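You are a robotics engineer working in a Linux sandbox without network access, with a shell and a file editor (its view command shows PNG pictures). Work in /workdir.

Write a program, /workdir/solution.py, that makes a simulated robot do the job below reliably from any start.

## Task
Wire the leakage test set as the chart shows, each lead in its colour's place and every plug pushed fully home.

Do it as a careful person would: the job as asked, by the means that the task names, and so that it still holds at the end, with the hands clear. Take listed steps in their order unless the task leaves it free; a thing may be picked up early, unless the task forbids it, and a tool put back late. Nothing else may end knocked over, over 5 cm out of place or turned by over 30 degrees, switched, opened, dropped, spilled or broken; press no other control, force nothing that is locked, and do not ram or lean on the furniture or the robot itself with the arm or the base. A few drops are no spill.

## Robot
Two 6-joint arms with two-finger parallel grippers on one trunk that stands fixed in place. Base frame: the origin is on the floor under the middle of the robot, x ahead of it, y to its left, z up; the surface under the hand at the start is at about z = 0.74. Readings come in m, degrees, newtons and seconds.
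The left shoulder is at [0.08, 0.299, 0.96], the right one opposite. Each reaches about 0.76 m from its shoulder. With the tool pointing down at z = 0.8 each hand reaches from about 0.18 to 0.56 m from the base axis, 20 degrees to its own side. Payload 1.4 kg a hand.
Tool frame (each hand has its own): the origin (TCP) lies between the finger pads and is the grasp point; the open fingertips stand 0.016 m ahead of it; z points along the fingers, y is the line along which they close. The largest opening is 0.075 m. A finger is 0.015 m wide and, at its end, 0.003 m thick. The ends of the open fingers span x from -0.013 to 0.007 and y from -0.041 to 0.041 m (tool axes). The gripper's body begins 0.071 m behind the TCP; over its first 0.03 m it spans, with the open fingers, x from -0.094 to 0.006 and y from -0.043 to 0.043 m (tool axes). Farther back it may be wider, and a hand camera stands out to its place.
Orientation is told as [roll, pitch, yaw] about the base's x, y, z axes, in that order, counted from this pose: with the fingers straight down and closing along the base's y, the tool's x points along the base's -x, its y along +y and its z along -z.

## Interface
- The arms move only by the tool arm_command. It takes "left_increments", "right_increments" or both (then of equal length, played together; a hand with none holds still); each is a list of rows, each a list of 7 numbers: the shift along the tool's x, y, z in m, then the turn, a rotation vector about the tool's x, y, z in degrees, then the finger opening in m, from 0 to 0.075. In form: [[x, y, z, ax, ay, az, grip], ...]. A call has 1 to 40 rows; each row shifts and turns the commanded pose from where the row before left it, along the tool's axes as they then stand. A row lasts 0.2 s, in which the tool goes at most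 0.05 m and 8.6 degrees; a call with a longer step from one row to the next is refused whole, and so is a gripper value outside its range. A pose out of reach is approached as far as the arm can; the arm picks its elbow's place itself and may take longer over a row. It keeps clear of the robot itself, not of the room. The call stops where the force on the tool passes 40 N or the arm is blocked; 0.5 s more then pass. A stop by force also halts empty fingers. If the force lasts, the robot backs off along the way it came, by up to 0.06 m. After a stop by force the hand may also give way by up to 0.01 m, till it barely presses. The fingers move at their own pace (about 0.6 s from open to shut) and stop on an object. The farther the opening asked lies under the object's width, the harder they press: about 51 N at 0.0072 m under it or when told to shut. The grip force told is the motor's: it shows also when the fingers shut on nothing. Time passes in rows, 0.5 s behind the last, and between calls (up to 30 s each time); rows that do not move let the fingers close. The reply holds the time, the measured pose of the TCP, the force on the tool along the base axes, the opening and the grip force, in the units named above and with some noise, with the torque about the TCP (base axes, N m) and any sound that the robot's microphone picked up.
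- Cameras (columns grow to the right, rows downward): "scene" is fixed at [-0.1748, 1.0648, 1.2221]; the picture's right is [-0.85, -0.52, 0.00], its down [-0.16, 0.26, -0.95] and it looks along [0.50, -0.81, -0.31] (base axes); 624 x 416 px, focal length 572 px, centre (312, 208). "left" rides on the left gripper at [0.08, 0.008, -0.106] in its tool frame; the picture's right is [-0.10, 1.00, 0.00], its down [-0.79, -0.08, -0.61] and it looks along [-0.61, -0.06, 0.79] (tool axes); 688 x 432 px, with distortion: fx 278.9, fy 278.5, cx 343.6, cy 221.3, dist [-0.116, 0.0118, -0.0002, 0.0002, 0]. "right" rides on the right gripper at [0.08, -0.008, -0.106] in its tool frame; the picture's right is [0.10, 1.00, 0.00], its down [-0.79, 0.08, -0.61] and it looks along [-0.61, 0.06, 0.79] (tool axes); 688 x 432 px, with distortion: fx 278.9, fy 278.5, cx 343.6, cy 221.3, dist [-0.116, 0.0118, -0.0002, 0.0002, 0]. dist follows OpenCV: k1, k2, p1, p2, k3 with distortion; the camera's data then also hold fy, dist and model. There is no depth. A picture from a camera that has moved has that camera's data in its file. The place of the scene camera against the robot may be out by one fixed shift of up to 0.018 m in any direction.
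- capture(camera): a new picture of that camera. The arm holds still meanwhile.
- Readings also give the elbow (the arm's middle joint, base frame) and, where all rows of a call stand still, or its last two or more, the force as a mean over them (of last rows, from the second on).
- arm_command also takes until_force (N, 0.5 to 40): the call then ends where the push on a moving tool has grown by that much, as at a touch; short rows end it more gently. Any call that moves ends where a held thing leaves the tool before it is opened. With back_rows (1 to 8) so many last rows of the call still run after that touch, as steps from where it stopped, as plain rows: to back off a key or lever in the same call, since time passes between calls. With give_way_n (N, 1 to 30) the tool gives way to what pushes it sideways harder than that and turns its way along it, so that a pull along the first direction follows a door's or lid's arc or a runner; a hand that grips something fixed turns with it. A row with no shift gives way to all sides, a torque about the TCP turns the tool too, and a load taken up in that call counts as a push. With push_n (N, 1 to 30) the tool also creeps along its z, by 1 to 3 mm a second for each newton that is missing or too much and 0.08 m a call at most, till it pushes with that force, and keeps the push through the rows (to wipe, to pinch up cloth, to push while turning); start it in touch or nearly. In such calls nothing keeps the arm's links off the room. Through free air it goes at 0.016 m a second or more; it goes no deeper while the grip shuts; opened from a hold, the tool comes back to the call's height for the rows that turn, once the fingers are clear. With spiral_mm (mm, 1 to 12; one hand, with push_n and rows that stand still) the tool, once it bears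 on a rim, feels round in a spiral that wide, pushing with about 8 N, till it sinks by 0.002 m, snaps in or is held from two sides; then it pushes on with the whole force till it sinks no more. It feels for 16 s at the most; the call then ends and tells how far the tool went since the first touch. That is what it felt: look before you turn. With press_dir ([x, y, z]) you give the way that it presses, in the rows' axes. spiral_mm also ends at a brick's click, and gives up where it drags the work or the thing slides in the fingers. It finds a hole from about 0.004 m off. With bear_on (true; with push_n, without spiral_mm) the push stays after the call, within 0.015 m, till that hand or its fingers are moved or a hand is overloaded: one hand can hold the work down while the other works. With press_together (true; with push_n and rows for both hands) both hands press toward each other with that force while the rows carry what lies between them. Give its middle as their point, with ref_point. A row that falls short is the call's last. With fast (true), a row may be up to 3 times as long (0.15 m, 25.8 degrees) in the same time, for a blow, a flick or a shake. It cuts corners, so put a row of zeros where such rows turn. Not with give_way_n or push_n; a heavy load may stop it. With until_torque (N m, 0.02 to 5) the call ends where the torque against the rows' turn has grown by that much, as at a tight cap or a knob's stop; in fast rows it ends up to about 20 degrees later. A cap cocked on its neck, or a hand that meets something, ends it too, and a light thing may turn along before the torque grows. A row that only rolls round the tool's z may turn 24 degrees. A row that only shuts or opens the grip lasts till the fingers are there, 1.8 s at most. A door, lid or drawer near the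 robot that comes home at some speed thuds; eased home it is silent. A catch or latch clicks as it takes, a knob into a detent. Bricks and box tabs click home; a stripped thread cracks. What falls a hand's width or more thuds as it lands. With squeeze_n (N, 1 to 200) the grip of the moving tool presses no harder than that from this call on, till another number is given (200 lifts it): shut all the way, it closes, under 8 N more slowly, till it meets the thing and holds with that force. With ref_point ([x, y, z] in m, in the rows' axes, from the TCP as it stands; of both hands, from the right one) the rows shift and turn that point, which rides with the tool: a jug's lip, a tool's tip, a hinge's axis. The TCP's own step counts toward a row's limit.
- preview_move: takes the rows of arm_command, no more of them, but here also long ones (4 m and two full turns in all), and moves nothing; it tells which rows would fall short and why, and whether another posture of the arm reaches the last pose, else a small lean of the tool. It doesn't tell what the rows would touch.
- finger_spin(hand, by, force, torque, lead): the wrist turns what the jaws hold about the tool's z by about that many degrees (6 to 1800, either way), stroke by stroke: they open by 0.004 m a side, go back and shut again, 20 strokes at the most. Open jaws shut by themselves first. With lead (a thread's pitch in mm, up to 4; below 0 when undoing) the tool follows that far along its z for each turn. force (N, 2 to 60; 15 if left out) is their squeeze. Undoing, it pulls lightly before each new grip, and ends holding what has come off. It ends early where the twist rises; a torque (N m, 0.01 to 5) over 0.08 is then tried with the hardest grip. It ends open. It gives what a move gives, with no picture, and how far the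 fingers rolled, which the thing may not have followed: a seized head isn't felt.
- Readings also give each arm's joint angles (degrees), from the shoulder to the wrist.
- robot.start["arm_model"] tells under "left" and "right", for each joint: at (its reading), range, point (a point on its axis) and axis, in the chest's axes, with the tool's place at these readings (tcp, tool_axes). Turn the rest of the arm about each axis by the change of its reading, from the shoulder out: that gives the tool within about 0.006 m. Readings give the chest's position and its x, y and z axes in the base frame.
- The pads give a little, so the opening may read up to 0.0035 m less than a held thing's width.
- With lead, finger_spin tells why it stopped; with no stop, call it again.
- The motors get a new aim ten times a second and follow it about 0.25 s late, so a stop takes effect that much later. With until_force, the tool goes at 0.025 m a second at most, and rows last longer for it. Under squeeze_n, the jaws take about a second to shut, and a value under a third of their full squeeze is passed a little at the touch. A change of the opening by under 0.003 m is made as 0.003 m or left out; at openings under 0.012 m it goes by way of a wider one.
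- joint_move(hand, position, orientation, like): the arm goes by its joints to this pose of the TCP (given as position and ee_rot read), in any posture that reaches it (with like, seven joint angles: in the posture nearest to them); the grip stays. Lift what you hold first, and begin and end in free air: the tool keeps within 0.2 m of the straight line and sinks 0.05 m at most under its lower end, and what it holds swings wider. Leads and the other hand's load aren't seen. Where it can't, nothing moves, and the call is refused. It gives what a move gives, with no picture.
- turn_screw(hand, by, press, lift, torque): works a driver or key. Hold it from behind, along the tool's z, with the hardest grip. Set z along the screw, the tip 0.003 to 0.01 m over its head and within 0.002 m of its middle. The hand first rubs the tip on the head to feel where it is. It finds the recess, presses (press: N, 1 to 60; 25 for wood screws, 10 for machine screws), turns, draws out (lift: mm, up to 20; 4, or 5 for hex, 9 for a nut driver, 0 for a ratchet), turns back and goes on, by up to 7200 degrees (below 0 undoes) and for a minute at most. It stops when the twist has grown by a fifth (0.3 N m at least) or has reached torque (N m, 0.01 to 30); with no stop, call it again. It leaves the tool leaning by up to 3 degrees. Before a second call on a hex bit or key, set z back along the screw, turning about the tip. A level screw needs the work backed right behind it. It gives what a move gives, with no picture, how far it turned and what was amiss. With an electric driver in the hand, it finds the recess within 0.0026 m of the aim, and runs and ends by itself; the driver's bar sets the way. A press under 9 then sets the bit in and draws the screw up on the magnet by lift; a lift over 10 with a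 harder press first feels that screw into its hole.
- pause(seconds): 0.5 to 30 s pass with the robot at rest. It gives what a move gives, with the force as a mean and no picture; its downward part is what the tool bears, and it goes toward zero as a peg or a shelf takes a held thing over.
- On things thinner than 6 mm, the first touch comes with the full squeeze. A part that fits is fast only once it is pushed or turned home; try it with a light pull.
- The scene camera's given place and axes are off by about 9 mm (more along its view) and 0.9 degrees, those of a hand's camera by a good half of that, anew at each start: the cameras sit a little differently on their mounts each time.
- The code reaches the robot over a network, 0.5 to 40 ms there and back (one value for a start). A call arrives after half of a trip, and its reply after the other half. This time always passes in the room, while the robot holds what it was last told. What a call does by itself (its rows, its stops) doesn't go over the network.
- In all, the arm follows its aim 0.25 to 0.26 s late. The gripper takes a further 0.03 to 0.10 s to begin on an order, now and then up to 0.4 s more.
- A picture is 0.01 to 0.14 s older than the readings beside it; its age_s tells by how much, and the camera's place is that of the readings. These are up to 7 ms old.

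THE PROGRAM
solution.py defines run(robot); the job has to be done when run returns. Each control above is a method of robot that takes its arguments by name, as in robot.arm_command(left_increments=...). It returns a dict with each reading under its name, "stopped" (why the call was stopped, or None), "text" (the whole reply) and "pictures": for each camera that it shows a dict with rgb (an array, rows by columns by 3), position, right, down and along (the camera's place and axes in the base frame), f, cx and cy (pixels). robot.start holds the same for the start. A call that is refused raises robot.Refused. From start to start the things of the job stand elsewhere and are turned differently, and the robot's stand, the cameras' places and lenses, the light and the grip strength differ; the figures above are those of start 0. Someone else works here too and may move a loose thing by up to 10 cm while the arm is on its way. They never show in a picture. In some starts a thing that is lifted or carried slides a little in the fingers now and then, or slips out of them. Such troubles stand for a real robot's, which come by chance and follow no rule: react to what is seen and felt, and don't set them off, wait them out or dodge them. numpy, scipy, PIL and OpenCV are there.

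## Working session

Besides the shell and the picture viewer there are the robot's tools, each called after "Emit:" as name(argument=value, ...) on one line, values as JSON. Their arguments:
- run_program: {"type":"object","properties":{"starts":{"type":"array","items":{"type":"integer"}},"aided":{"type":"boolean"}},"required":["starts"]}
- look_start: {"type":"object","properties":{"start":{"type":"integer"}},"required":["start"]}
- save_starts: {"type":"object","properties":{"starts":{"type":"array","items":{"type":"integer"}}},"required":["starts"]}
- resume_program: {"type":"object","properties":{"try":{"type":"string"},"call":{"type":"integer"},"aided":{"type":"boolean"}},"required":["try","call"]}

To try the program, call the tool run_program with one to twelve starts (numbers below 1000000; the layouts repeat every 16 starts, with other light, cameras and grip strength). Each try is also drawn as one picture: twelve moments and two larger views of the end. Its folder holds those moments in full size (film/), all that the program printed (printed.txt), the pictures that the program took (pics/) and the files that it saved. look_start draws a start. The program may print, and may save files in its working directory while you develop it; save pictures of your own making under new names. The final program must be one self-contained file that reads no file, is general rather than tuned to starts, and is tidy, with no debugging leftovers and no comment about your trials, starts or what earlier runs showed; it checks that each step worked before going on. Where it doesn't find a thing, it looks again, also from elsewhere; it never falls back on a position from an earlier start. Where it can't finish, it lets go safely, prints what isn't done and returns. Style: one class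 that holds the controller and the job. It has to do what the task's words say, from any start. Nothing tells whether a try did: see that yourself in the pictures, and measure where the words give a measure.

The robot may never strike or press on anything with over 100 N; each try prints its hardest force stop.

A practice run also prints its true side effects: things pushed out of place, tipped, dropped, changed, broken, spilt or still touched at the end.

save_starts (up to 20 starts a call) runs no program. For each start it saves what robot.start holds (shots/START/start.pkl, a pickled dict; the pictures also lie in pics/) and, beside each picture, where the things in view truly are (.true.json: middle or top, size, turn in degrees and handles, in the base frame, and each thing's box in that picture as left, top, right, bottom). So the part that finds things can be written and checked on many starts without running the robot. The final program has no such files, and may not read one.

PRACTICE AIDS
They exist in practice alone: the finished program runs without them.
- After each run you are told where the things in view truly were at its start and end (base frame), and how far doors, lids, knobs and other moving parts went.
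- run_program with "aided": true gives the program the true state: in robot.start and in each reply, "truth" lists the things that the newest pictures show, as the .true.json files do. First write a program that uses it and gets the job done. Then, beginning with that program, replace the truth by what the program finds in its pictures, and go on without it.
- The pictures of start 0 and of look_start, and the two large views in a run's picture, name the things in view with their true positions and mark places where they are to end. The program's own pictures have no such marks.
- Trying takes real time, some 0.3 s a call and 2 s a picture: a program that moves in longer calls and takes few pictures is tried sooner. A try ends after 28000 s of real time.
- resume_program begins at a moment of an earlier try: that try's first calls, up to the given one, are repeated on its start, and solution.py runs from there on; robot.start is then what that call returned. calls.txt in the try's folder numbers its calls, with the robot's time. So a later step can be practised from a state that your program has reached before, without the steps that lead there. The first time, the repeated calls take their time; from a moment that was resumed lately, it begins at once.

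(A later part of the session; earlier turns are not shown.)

View /workdir/runs/042_start503/film.png

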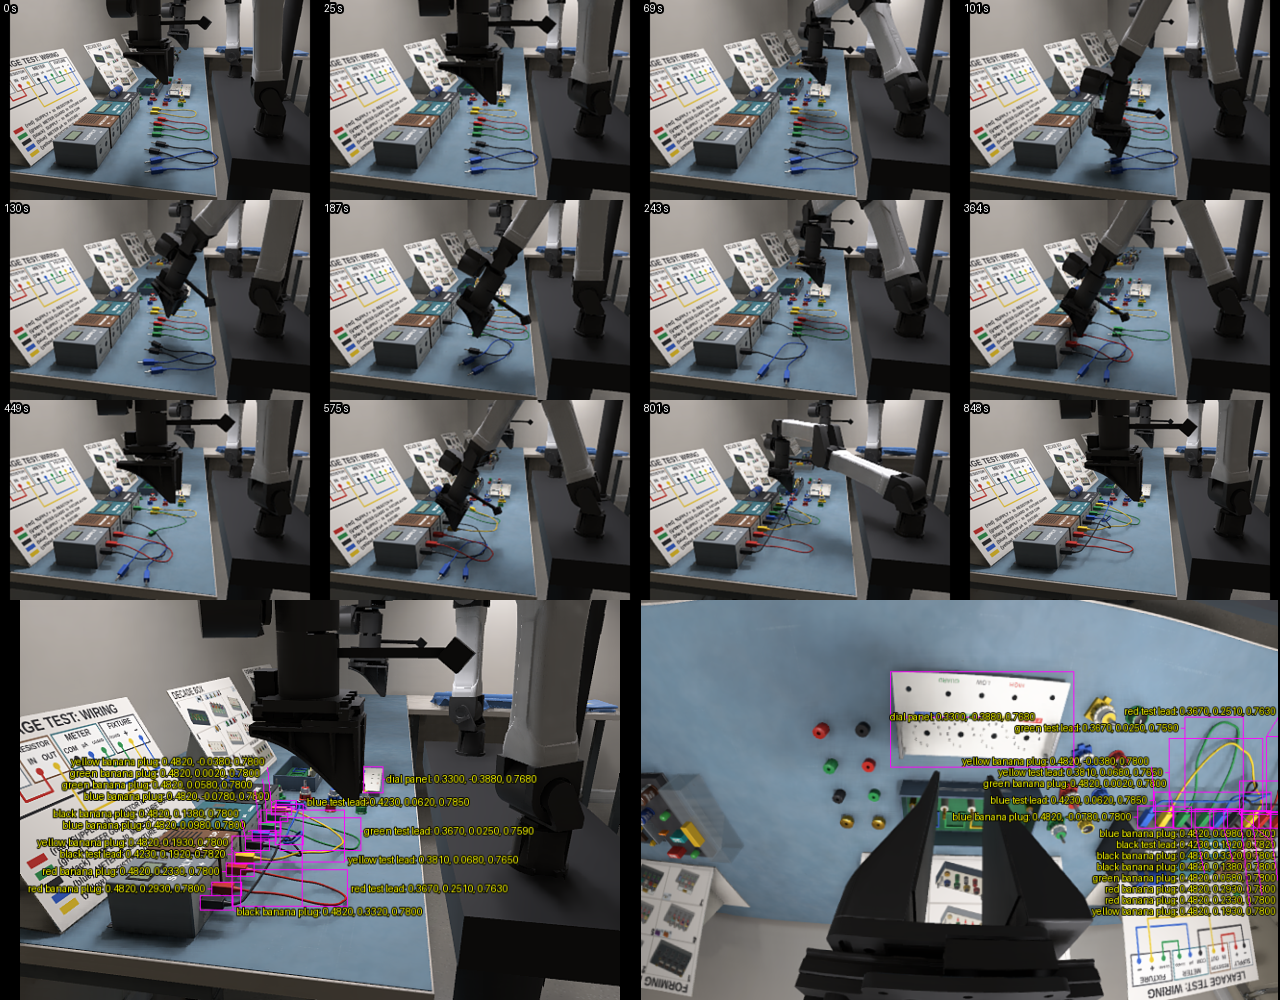

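View /workdir/runs/042_start510/film.png

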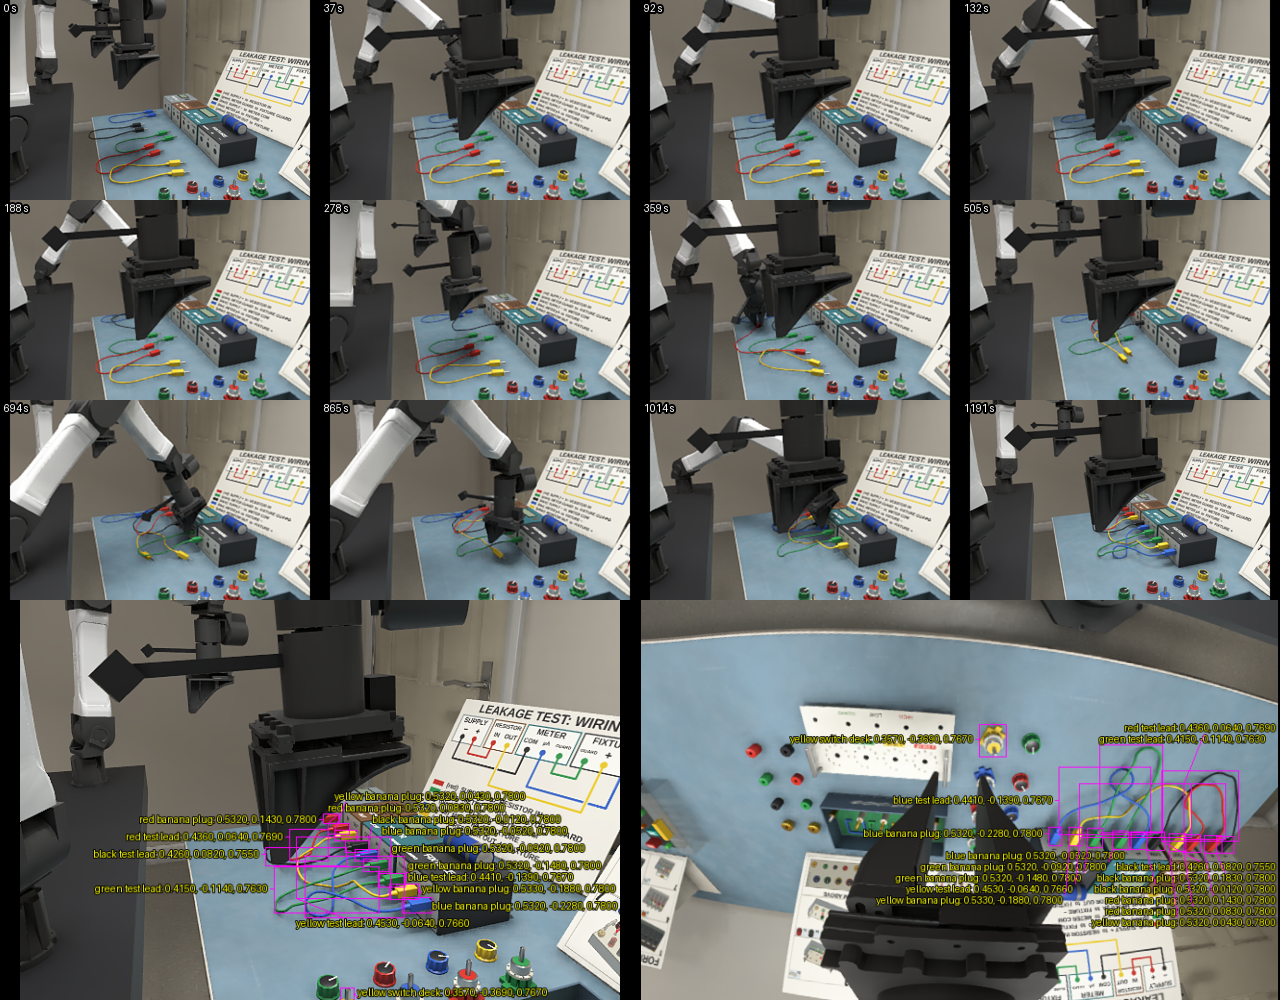

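View /workdir/v/m.png

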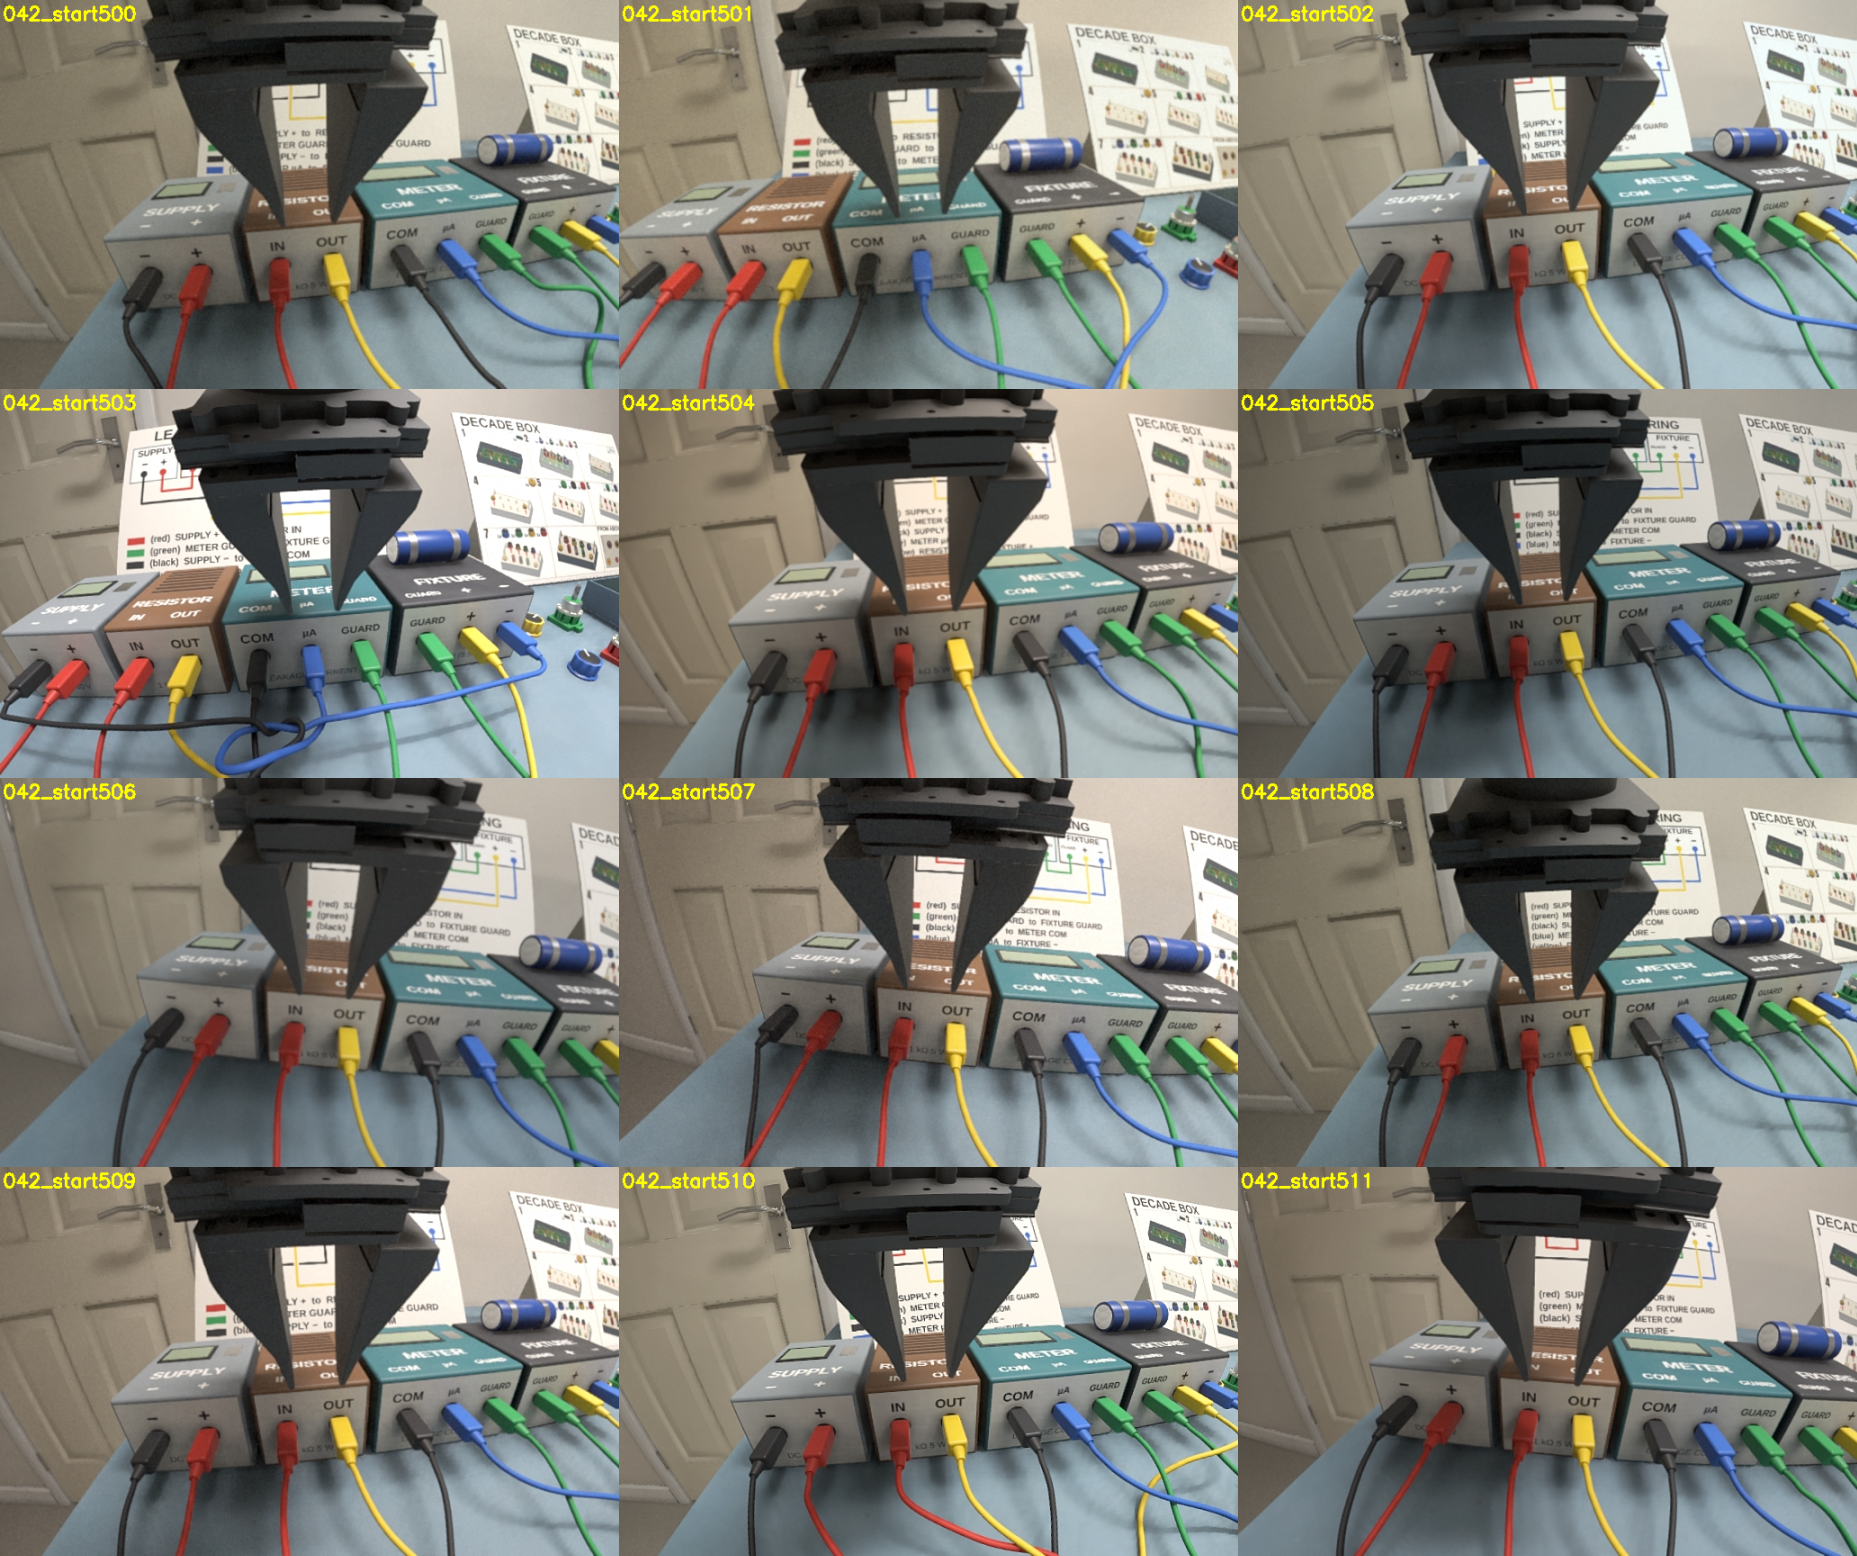

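```bash
cd /workdir; sed -n 1,420p solution.py
```

```text
"""Wire the leakage test set as its chart shows.

All work is planned in the bench frame: its origin lies on the bench top under the middle of the
instruments' fronts, x points into the instruments, y to the left along them and z up.  Each hand's
camera finds this frame from the sockets and panels, which also calibrates the arm's readings.
A plug's frame lies in the middle of its body, with x along the pin.  A hand's frame lies between
the lowest corners of its fingertips, with the tool's axes.  Poses are 4 x 4 matrices.
"""
import itertools
from types import SimpleNamespace

import cv2
import numpy as np
from scipy.spatial.transform import Rotation

HANDS = ("left", "right")
SIDE = {"left": 1, "right": -1}
JOINTS = [0, 1, 3, 4, 5, 6]
FINGERS_DOWN = np.diag([-1.0, 1.0, -1.0])

# The test set (m): sockets from left to right, panels as (middle, half width).
SOCKET_Y = np.array([205.5, 165.5, 105.5, 65.5, 10.5, -29.5, -69.5, -125.5, -165.5, -205.5]) / 1000
SOCKET_Z, SOCKET_RADIUS = 0.040, 0.00785
PANELS = np.array([[185.5, 47.0], [85.5, 41.6], [-29.5, 62.2], [-165.5, 62.1]]) / 1000
PANEL_TOP, PANEL_SOCKETS = 0.072, ((0, 1), (2, 3), (4, 5, 6), (7, 8, 9))

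# A plug (m): half its body, the rounding of its edges, its dim rim in pictures, its pin and its strain relief.
BODY, ROUNDING, RIM = np.array([0.016, 0.007, 0.007]), 0.002, 0.0003
PIN_TIP, PIN_RADIUS = 0.033, 0.002
PIN_LENGTH = PIN_TIP - BODY[0]
RELIEF_END, RELIEF_RADII = -0.028, (0.0045, 0.0024)

# The leads' hues, as log(R/G) and log(B/G) less those of the bench top.
HUES = {"black": (0.17, -0.08), "red": (1.20, -0.18), "green": (-0.70, -0.62), "yellow": (0.30, -1.15),
        "blue": (-0.35, 0.57)}

# One half of the loop in which a plugged lead hangs, as x and the y from its middle, and the room to leave it (m).
LOOP, LOOP_ROOM = ((-0.15, 0.047), (-0.19, 0.015)), 0.02

# The chart's inks, as shares of its white.
INKS = {"black": (0.25, 0.25, 0.25), "red": (0.75, 0.25, 0.25), "green": (0.25, 0.62, 0.35),
        "blue": (0.25, 0.40, 0.80), "yellow": (0.95, 0.78, 0.28)}

# How far a plug may be from where it is expected (m, radians): on the bench, on a cable, in a socket.
LYING = (0.01, 0.01, 0.0006, 0.03, 0.03, 0.3)
PROPPED = (0.01, 0.005, 0.005, 0.4, 0.15, 0.3)
SEATED = (0.005, 0.0005, 0.0003, 0.05, 0.015, 0.03)

# The stiffness of the arms' joints (N m per radian), and the lean of the fingers on a plug (degrees).
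STIFFNESS = np.array([250.0, 300.0, 200.0, 14.0, 12.0, 8.0])
LEAST_BEND = 22  # degrees that an elbow stays from being straight
TILT = 28
FLEX = 0.00025  # m per N that the readings run ahead of a pushing hand

# The left hand's poses (x, y, z, yaw, tilt) to find the test set (base frame), then to calibrate and to read
# the chart (bench frame).  The right hand searches and calibrates in their mirror images.
SEARCH_POSES = ((0.30, 0.05, 0.98, 0, 32), (0.28, 0.15, 1.0, 0, 30), (0.28, -0.05, 1.0, 0, 30),
                (0.34, 0.1, 0.94, 0, 38), (0.26, 0.0, 0.92, 0, 30))
SURVEY_POSES = ((-0.12, 0.00, 0.17, 0, 30), (-0.10, -0.08, 0.10, 15, 30), (-0.17, -0.03, 0.13, 0, 0),
                (-0.17, 0.08, 0.09, 30, 12), (-0.09, 0.16, 0.10, -20, 30), (-0.19, 0.12, 0.08, -35, 10),
                (-0.08, 0.06, 0.08, 0, 25), (-0.20, 0.03, 0.10, 0, 30))
CHART_POSES = ((-0.04, 0.03, 0.26, 0, 58), (0.0, 0.08, 0.27, 0, 56), (-0.1, 0.0, 0.26, 0, 60),
               (-0.06, 0.12, 0.3, 0, 55))

# Where the pin is aimed, in turn, as long as it misses its hole (mm from the hole's middle).
AIMS = ((0, 0, 0), (0, 0, 0), (0, 0, 2), (0, 0, -2), (0, -1.5, 0), (0, 1.5, 0))

# The pushes on a plug, in turn: force (N), pitch and yaw (degrees).  A lead that pulls by SNAG (N) is caught.
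PUSHES = [(force, 0, 0) for force in (0, 4, 7, 10, 12, 14, 16, 18)] + [
    (force, size * pitch, size * yaw) for force, size in ((18, 2), (19, 4), (21, 2))
    for pitch, yaw in ((-1, 0), (1, 0), (0, 1), (0, -1))] + [(21, 0, 0)]
SNAG = 16
HARDEST_PUSH = 25  # N, as read
SLACK, LEAD_LENGTH = 0.28, 0.44  # m that a lead's plugs can be apart without a pull, and that it hangs down
TRUNK = (0.16, 0, 0.85)  # the upper front edge of the robot's stand
HOME = 0.0008  # m that a plug may seem to stand out; twice that once it has been pushed again

# The fingertips in the tool frame, and the corners of a finger from its tip (y outward).
FINGERTIPS = np.array([0.007, 0.0, 0.016])
FINGER = np.array([[0, 0, 0], [0, 2, 0], [-12, 0, 0], [-12, 2, 0], [0, 24, -56], [0, 26, -72], [0, 2, -72],
                   [-75, 2, -68], [-75, 26, -68]]) / 1000
GRIPPER = np.array(list(itertools.product((-0.1, 0.003), (-0.048, 0.048), (-0.1, -0.068))))
OPEN = 0.075
OUT_OF_REACH = "out of reach"


def pose(position=(0, 0, 0), turn=(0, 0, 0)):
    """The pose with this position and this rotation vector (radians)."""
    result = np.eye(4)
    result[:3, :3] = cv2.Rodrigues(np.array(turn, float))[0]
    result[:3, 3] = position
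    return result


def twist(transform):
    """Position and rotation vector of a pose, as six numbers."""
    return np.r_[transform[:3, 3], Rotation.from_matrix(transform[:3, :3]).as_rotvec()]


def inverse(transform):
    return np.linalg.inv(transform)


def apply(transform, points):
    return np.asarray(points) @ transform[:3, :3].T + transform[:3, 3]


def unit(vectors):
    return vectors / np.linalg.norm(vectors, axis=-1, keepdims=True)


def distance(first, second):
    """How far the origins of two poses are apart."""
    return np.linalg.norm(first[:3, 3] - second[:3, 3])


def heading(transform):
    """The direction of a pose's x axis on the bench (radians)."""
    return np.arctan2(transform[1, 0], transform[0, 0])


def facing(hand):
    """The direction on the bench in which a hand faces (radians)."""
    return np.arctan2(-hand[0, 1], hand[1, 1])


def hand_pose(position, yaw, tilt):
    """A hand whose fingers lean forward by tilt and which faces along yaw (degrees)."""
    result = pose(position, (0, 0, np.radians(yaw))) @ pose(turn=(0, -np.radians(tilt), 0))
    result[:3, :3] = result[:3, :3] @ FINGERS_DOWN
    return result


def lying(x, y, yaw=0.0):
    """The pose of a plug that lies flat on the bench (yaw in radians)."""
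    return pose((x, y, BODY[2]), (0, 0, yaw))


def lattice(*axes):
    """All points whose coordinates are taken from these lists."""
    return np.array(list(itertools.product(*axes)), float)


def sample(image, pixels):
    """The image's values at an array of (column, row) places."""
    flat = pixels.reshape(-1, 2).astype(np.float32)
    padded = np.r_[flat, np.zeros((1024 - len(flat) % 1024, 2), np.float32)].reshape(-1, 1024, 2)
    values = cv2.remap(image, padded, None, cv2.INTER_LINEAR, borderMode=cv2.BORDER_REPLICATE)
    return values.reshape(padded.size // 2, -1)[:len(flat)].reshape(pixels.shape[:-1] + image.shape[2:])


def ramp(values, low, high):
    return np.clip((values - low) / (high - low), 0, 1)


class LeakageSetWiring:
    """Controller and job: finds the test set, reads the chart and plugs the five leads in."""

    class Stuck(Exception):
        """A step did not work; the text tells which."""

    def __init__(self, robot):
        self.robot = robot
        self.reading = robot.start
        self.arm = robot.start["arm_model"]
        self.chest = np.array(robot.start["chest position"])
        self.grip = {hand: OPEN for hand in HANDS}
        self.mount = {hand: inverse(self.tool_reading(hand)) @ self.camera_reading(robot.start["pictures"][hand])
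                      for hand in HANDS}
        self.fingertips = {hand: inverse(self.mount[hand]) @ pose(FINGERTIPS) for hand in HANDS}
        self.errors = self.expected_errors()[0]
        self.sightings = []
        self.bench_colour = {}
        self.chart = None
        self.plugged = {}
        self.checked = set()
        self.loose = {colour: [] for colour in HUES}
        self.order = list(HUES)
        self.mistaken = []
        self.ways_tried, self.hands_failed, self.setbacks = [], [], 0
        self.working = HANDS[0]

    # ---------------------------------------------------------------- the arms and their errors

    def tool_reading(self, hand):
        result = pose(self.reading[hand + "_position"])
        angles = self.reading[hand + "_ee_rot"]
        result[:3, :3] = Rotation.from_euler("xyz", angles, degrees=True).as_matrix() @ FINGERS_DOWN
        return result

    def joint_reading(self, hand):
        return np.array(self.reading[hand + "_joint angles"])[JOINTS]

    def force(self, hand):
        return np.linalg.norm(self.reading[hand + "_ft_force"])

    def gap(self, hand):
        return self.reading[hand + "_finger_gap"]

    @staticmethod
    def camera_reading(picture):
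        result = pose(picture["position"])
        result[:3, :3] = Rotation.from_matrix(np.c_[picture["right"], picture["down"], picture["along"]]).as_matrix()
        return result

    @staticmethod
    def expected_errors():
        """Mean and spread of the unknowns: the bench's place (x, y, z, yaw), then for each arm six
        joint offsets, three compliances (per N m of gravity) and the shift and turn of its camera."""
        mean = np.r_[np.zeros(6), np.radians([0.03, 0.06, 0.45]), np.zeros(6)]
        spread = np.r_[np.radians([0.5, 0.5, 0.6, 2.5, 2.5, 2.5, 0.05, 0.08, 0.25]), 0.005, 0.005, 0.008, [0.01] * 3]
        return np.r_[0.5, 0.0, 0.74, 0.0, mean, mean], np.r_[0.3, 0.3, 0.01, 0.05, spread, spread]

    @staticmethod
    def turn_about(axis, point, angle):
        result = pose(turn=axis * angle)
        result[:3, 3] = point - result[:3, :3] @ point
        return result

    def posture(self, hand, joints):
        """Axes, gravity torques and tool pose of an arm at these joint angles, in the base frame."""
        model, moved, axes, points = self.arm[hand], pose(self.chest), [], []
        for index, angle in zip(JOINTS, joints):
            axes.append(moved[:3, :3] @ unit(np.array(model["axis"][index])))
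            points.append(apply(moved, model["point"][index]))
            moved = self.turn_about(axes[-1], points[-1], np.radians(angle - model["at"][index])) @ moved
        tool = pose(model["tcp"])
        tool[:3, :3] = Rotation.from_matrix(np.array(model["tool_axes"]).T).as_matrix()
        tool, axes, points = moved @ tool, np.array(axes), np.array(points)
        masses = np.array([points[2], points[3], 0.6 * points[5] + 0.4 * tool[:3, 3]])
        weights = 9.81 * np.array([[0, 0, 0], [1.5, 1, 1], [0, 1, 1], [0, 0, 1], [0, 0, 1], [0, 0, 1]])
        levers = weights @ masses - weights.sum(1)[:, None] * points
        torques = (np.cross(levers, [0, 0, -1]) * axes).sum(1)
        return SimpleNamespace(joints=joints, axes=axes, points=points, torques=torques, tool=tool)

    def corrections(self, hand, posture, errors=None):
        """The poses (before, after) that turn a camera's reading into its true pose on the bench."""
        errors = self.errors if errors is None else errors
        own = errors[4:19] if hand == "left" else errors[19:]
        angles = own[:6] + np.r_[0, own[6:9], own[8], 0] * posture.torques
        before = inverse(pose(errors[:3], (0, 0, errors[3])))
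        for axis, point, angle in zip(posture.axes, posture.points, angles):
            before = before @ self.turn_about(axis, point, angle)
        return before, pose(own[9:12], own[12:])

    def where(self, hand):
        """The hand's true pose on the bench."""
        before, after = self.corrections(hand, self.posture(hand, self.joint_reading(hand)))
        return before @ self.tool_reading(hand) @ self.mount[hand] @ after @ self.fingertips[hand]

    def aim_for(self, hand, target):
        """The tool reading that puts the hand at a pose, and the degrees that the joints have to spare."""
        limits = np.array(self.arm[hand]["range"])[JOINTS]
        limits[2, 0] = LEAST_BEND
        posture = self.posture(hand, np.array([0.0, 25.0, 100.0, 40.0, 90.0, 0.0]))
        for _ in range(25):
            before, after = self.corrections(hand, posture)
            aim = inverse(before) @ target @ inverse(self.mount[hand] @ after @ self.fingertips[hand])
            miss = np.r_[aim[:3, 3] - posture.tool[:3, 3], twist(aim @ inverse(posture.tool))[3:]]
            if np.abs(miss).max() < 2e-4:
                return aim, min((posture.joints - limits[:, 0]).min(), (limits[:, 1] - posture.joints).min())
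            jacobian = np.c_[np.cross(posture.axes, posture.tool[:3, 3] - posture.points), posture.axes].T
            step = np.degrees(np.linalg.solve(jacobian.T @ jacobian + 1e-5 * np.eye(6), jacobian.T @ miss))
            posture = self.posture(hand, posture.joints + step * min(1, 25 / np.abs(step).max()))
        return aim, -90.0

    def calibrate(self):
        """Fit the bench's place and the arms' errors to all sightings of the instruments."""
        mean, spread = self.expected_errors()
        nudges = np.diag(spread * 1e-3)

        def misses(errors, sighting):
            before, after = self.corrections(sighting.hand, sighting.posture, errors)
            return sighting.weight @ twist(before @ sighting.read @ after @ sighting.inverse)

        for _ in range(4):
            normal, gradient = np.diag(spread ** -2), (self.errors - mean) / spread ** 2
            for sighting in self.sightings:
                miss = misses(self.errors, sighting)
                jacobian = np.zeros((6, len(mean)))
                for i in np.r_[0:4, 4:19] if sighting.hand == "left" else np.r_[0:4, 19:34]:
                    jacobian[:, i] = (misses(self.errors + nudges[i], sighting) - miss) / nudges[i, i]
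                trust = 1 / max(1, np.linalg.norm(miss) / 3)
                normal += trust * jacobian.T @ jacobian
                gradient += trust * jacobian.T @ miss
            self.errors = self.errors - np.linalg.solve(normal, gradient)

    # ---------------------------------------------------------------- pictures and outlines

    def snap(self, hand):
        """A picture of this hand's camera, with the camera's pose as the readings give it."""
        lens = self.robot.capture(camera=hand)["pictures"][hand]
        view = SimpleNamespace(hand=hand, lens=lens, read=self.camera_reading(lens),
                               rgb=cv2.GaussianBlur(np.asarray(lens["rgb"], np.float32), (0, 0), 0.6),
                               posture=self.posture(hand, self.joint_reading(hand)),
                               gap=self.gap(hand), maps={})
        self.predict(view)
        return view

    def look(self, hand):
        """A picture whose camera pose is trued on the instruments, as far as they show.  Where an
        empty hand turns out to be off its place, the arm's calibration learns from that."""
        view = self.snap(hand)
        predicted, fits = view.pose, []
        for slack, aside, reaches in ((1, 0, (4, 3, 2)), (2.5, 0, (8, 5, 3, 2)),
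                                      (2.5, -0.005, (5, 3, 2)), (2.5, 0.005, (5, 3, 2))):
            view.pose = pose((0, aside, 0)) @ predicted
            count, information = self.fit_panels(view, slack * np.r_[[0.0015] * 3, [0.005] * 3], reaches)
            fits.append((count if slack == 1 else 0.8 * count - 5, information, view.pose))
        count, information, view.pose = max(fits, key=lambda fit: fit[0])
        miss = distance(self.hand_in(view), predicted @ self.fingertips[hand])
        if count > 50 and miss > 0.002 and self.grip[hand] > 0:
            self.sightings.append(self.sighting(view, information))
            self.calibrate()
        return view

    def predict(self, view):
        before, after = self.corrections(view.hand, view.posture)
        view.pose = before @ view.read @ after

    def hand_in(self, view):
        return view.pose @ self.fingertips[view.hand]

    @staticmethod
    def project(lens, points):
        """Pixels of points in the camera's frame; those outside the lens's field land far off."""
        depth = np.maximum(points[..., 2], 1e-3)
        x, y = points[..., 0] / depth, points[..., 1] / depth
        k1, k2, p1, p2, k3 = lens["dist"]
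        r2 = x * x + y * y
        inner = np.minimum(r2, 4.0)
        gain = 1 + inner * (k1 + inner * (k2 + inner * k3))
        u = lens["f"] * (x * gain + 2 * p1 * x * y + p2 * (r2 + 2 * x * x)) + lens["cx"]
        v = lens["fy"] * (y * gain + p1 * (r2 + 2 * y * y) + 2 * p2 * x * y) + lens["cy"]
        return np.clip(np.stack([u, v], -1), -5000, 5000)

    @staticmethod
    def rays(lens, pixels):
        """Unit directions of pixels in the camera's frame."""
        matrix = np.array([[lens["f"], 0, lens["cx"]], [0, lens["fy"], lens["cy"]], [0, 0, 1]])
        flat = cv2.undistortPointsIter(np.array(pixels, float).reshape(-1, 1, 2), matrix, np.array(lens["dist"], float),
                                       None, None, (cv2.TERM_CRITERIA_COUNT, 30, 0)).reshape(-1, 2)
        return unit(np.c_[flat, np.ones(len(flat))])

    def pixels(self, view, points):
        return self.project(view.lens, apply(inverse(view.pose), points))

    def cover(self, view, mask, points):
        """Mark in the mask what the hull of these points (camera frame) hides."""
        hull = cv2.convexHull(np.round(self.project(view.lens, points) * 8).astype(np.int32))
        cv2.fillConvexPoly(mask, hull, 1, shift=3)

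    def clear_mask(self, view):
        """1 where neither the gripper nor a plugged plug hides the bench or the instruments."""
        if "clear" not in view.maps:
            mask = np.zeros(view.rgb.shape[:2], np.float32)
            for side in (-1, 1):
                corners = (FINGER + [0, view.gap / 2, 0]) * [1, side, 1]
                self.cover(view, mask, apply(self.fingertips[view.hand], corners))
            self.cover(view, mask, apply(self.fingertips[view.hand], GRIPPER))
            plug = lattice((-1, 1), (-1, 1), (-1, 1)) * BODY
            for socket in self.plugged:
                self.cover(view, mask, apply(inverse(view.pose) @ self.seat(socket), plug))
            mask[[0, -1]] = mask[:, [0, -1]] = 1
            view.maps["clear"] = 1 - cv2.dilate(mask, np.ones((5, 5)))
        return view.maps["clear"]

    @staticmethod
    def find_edges(image, pixels, normals, reach):
        """Distance along each normal to the nearby place where the image falls off, and that fall."""
        steps = np.arange(-reach - 1, reach + 1.01, 0.5)
        beside = np.array([-1.0, 0.0, 1.0])[:, None, None] * (normals[:, ::-1] * [1, -1])
        places = pixels[:, None] + steps[:, None] * normals[:, None] + beside[:, :, None]
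        profile = sample(image, places).mean(0).reshape(len(pixels), len(steps), -1)
        change, steps = profile[:, :-2] - profile[:, 2:], steps[1:-1]
        fall = np.sqrt((change ** 2).mean(2)) * np.where(change.sum(2) > 0, 1, 0.3)
        peaks = (fall[:, 1:-1] >= fall[:, :-2]) & (fall[:, 1:-1] > fall[:, 2:])
        best = (peaks * fall[:, 1:-1] * np.exp(-0.5 * (steps[1:-1] / reach) ** 2)).argmax(1) + 1
        index = np.arange(len(pixels))
        before, top, after = (fall[index, best + k] for k in (-1, 0, 1))
        fraction = np.clip((before - after) / np.minimum(before - 2 * top + after, -1e-6), -1, 1)
        return steps[best] + 0.25 * fraction, top * peaks[index, best - 1]

    def outline_in(self, lens, points, normals, tangents):
        """Pixels and outward picture normals of outline points (camera frame)."""
        pixels = self.project(lens, points)
        along = self.project(lens, points + 1e-4 * tangents) - pixels
        outward = self.project(lens, points + 1e-4 * normals) - pixels
        across = unit(along[:, ::-1] * [1, -1] + 1e-9)
        return pixels, across * np.where((across * outward).sum(1) < 0, -1, 1)[:, None]

    def align(self, edges, placed, prior, spread, tolerance):
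        """Move a thing's pose until its points lie on their edges, which are given for each picture as (lens,
        the pose's parent frame in the camera's, points, pixels, normals).  Returns the pose, the pixel misses
        and the information that the edges give."""
        def misses(step):
            moved = placed @ pose(step[:3], step[3:])
            return np.concatenate([((self.project(lens, apply(frame @ moved, points)) - targets) * normals).sum(1)
                                   for lens, frame, points, targets, normals in edges])

        miss, step = misses(np.zeros(6)), np.zeros(6)
        jacobian = np.array([(misses(nudge) - miss) / 1e-5 for nudge in 1e-5 * np.eye(6)]).T
        strayed = twist(inverse(prior) @ placed)
        for scale in np.r_[np.linspace(4 * tolerance, tolerance, 8), [tolerance] * 8]:
            weighted = jacobian.T / (1 + ((miss + jacobian @ step) / scale) ** 2)
            information = weighted @ jacobian
            step = -np.linalg.solve(information + spread, weighted @ miss + spread @ strayed)
        return placed @ pose(step[:3], step[3:]), miss + jacobian @ step, information

    # ---------------------------------------------------------------- the instruments

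    @staticmethod
    def seat(socket):
        """The pose of a plug that is fully home."""
        return pose((-BODY[0], SOCKET_Y[socket], SOCKET_Z))

    def panel_outline(self):
        """Points on the rims of the free sockets and the panels, with normals that leave the grey."""
        angles = np.arange(16) * np.pi / 8
        ring = np.c_[0 * angles, np.cos(angles), np.sin(angles)]
```

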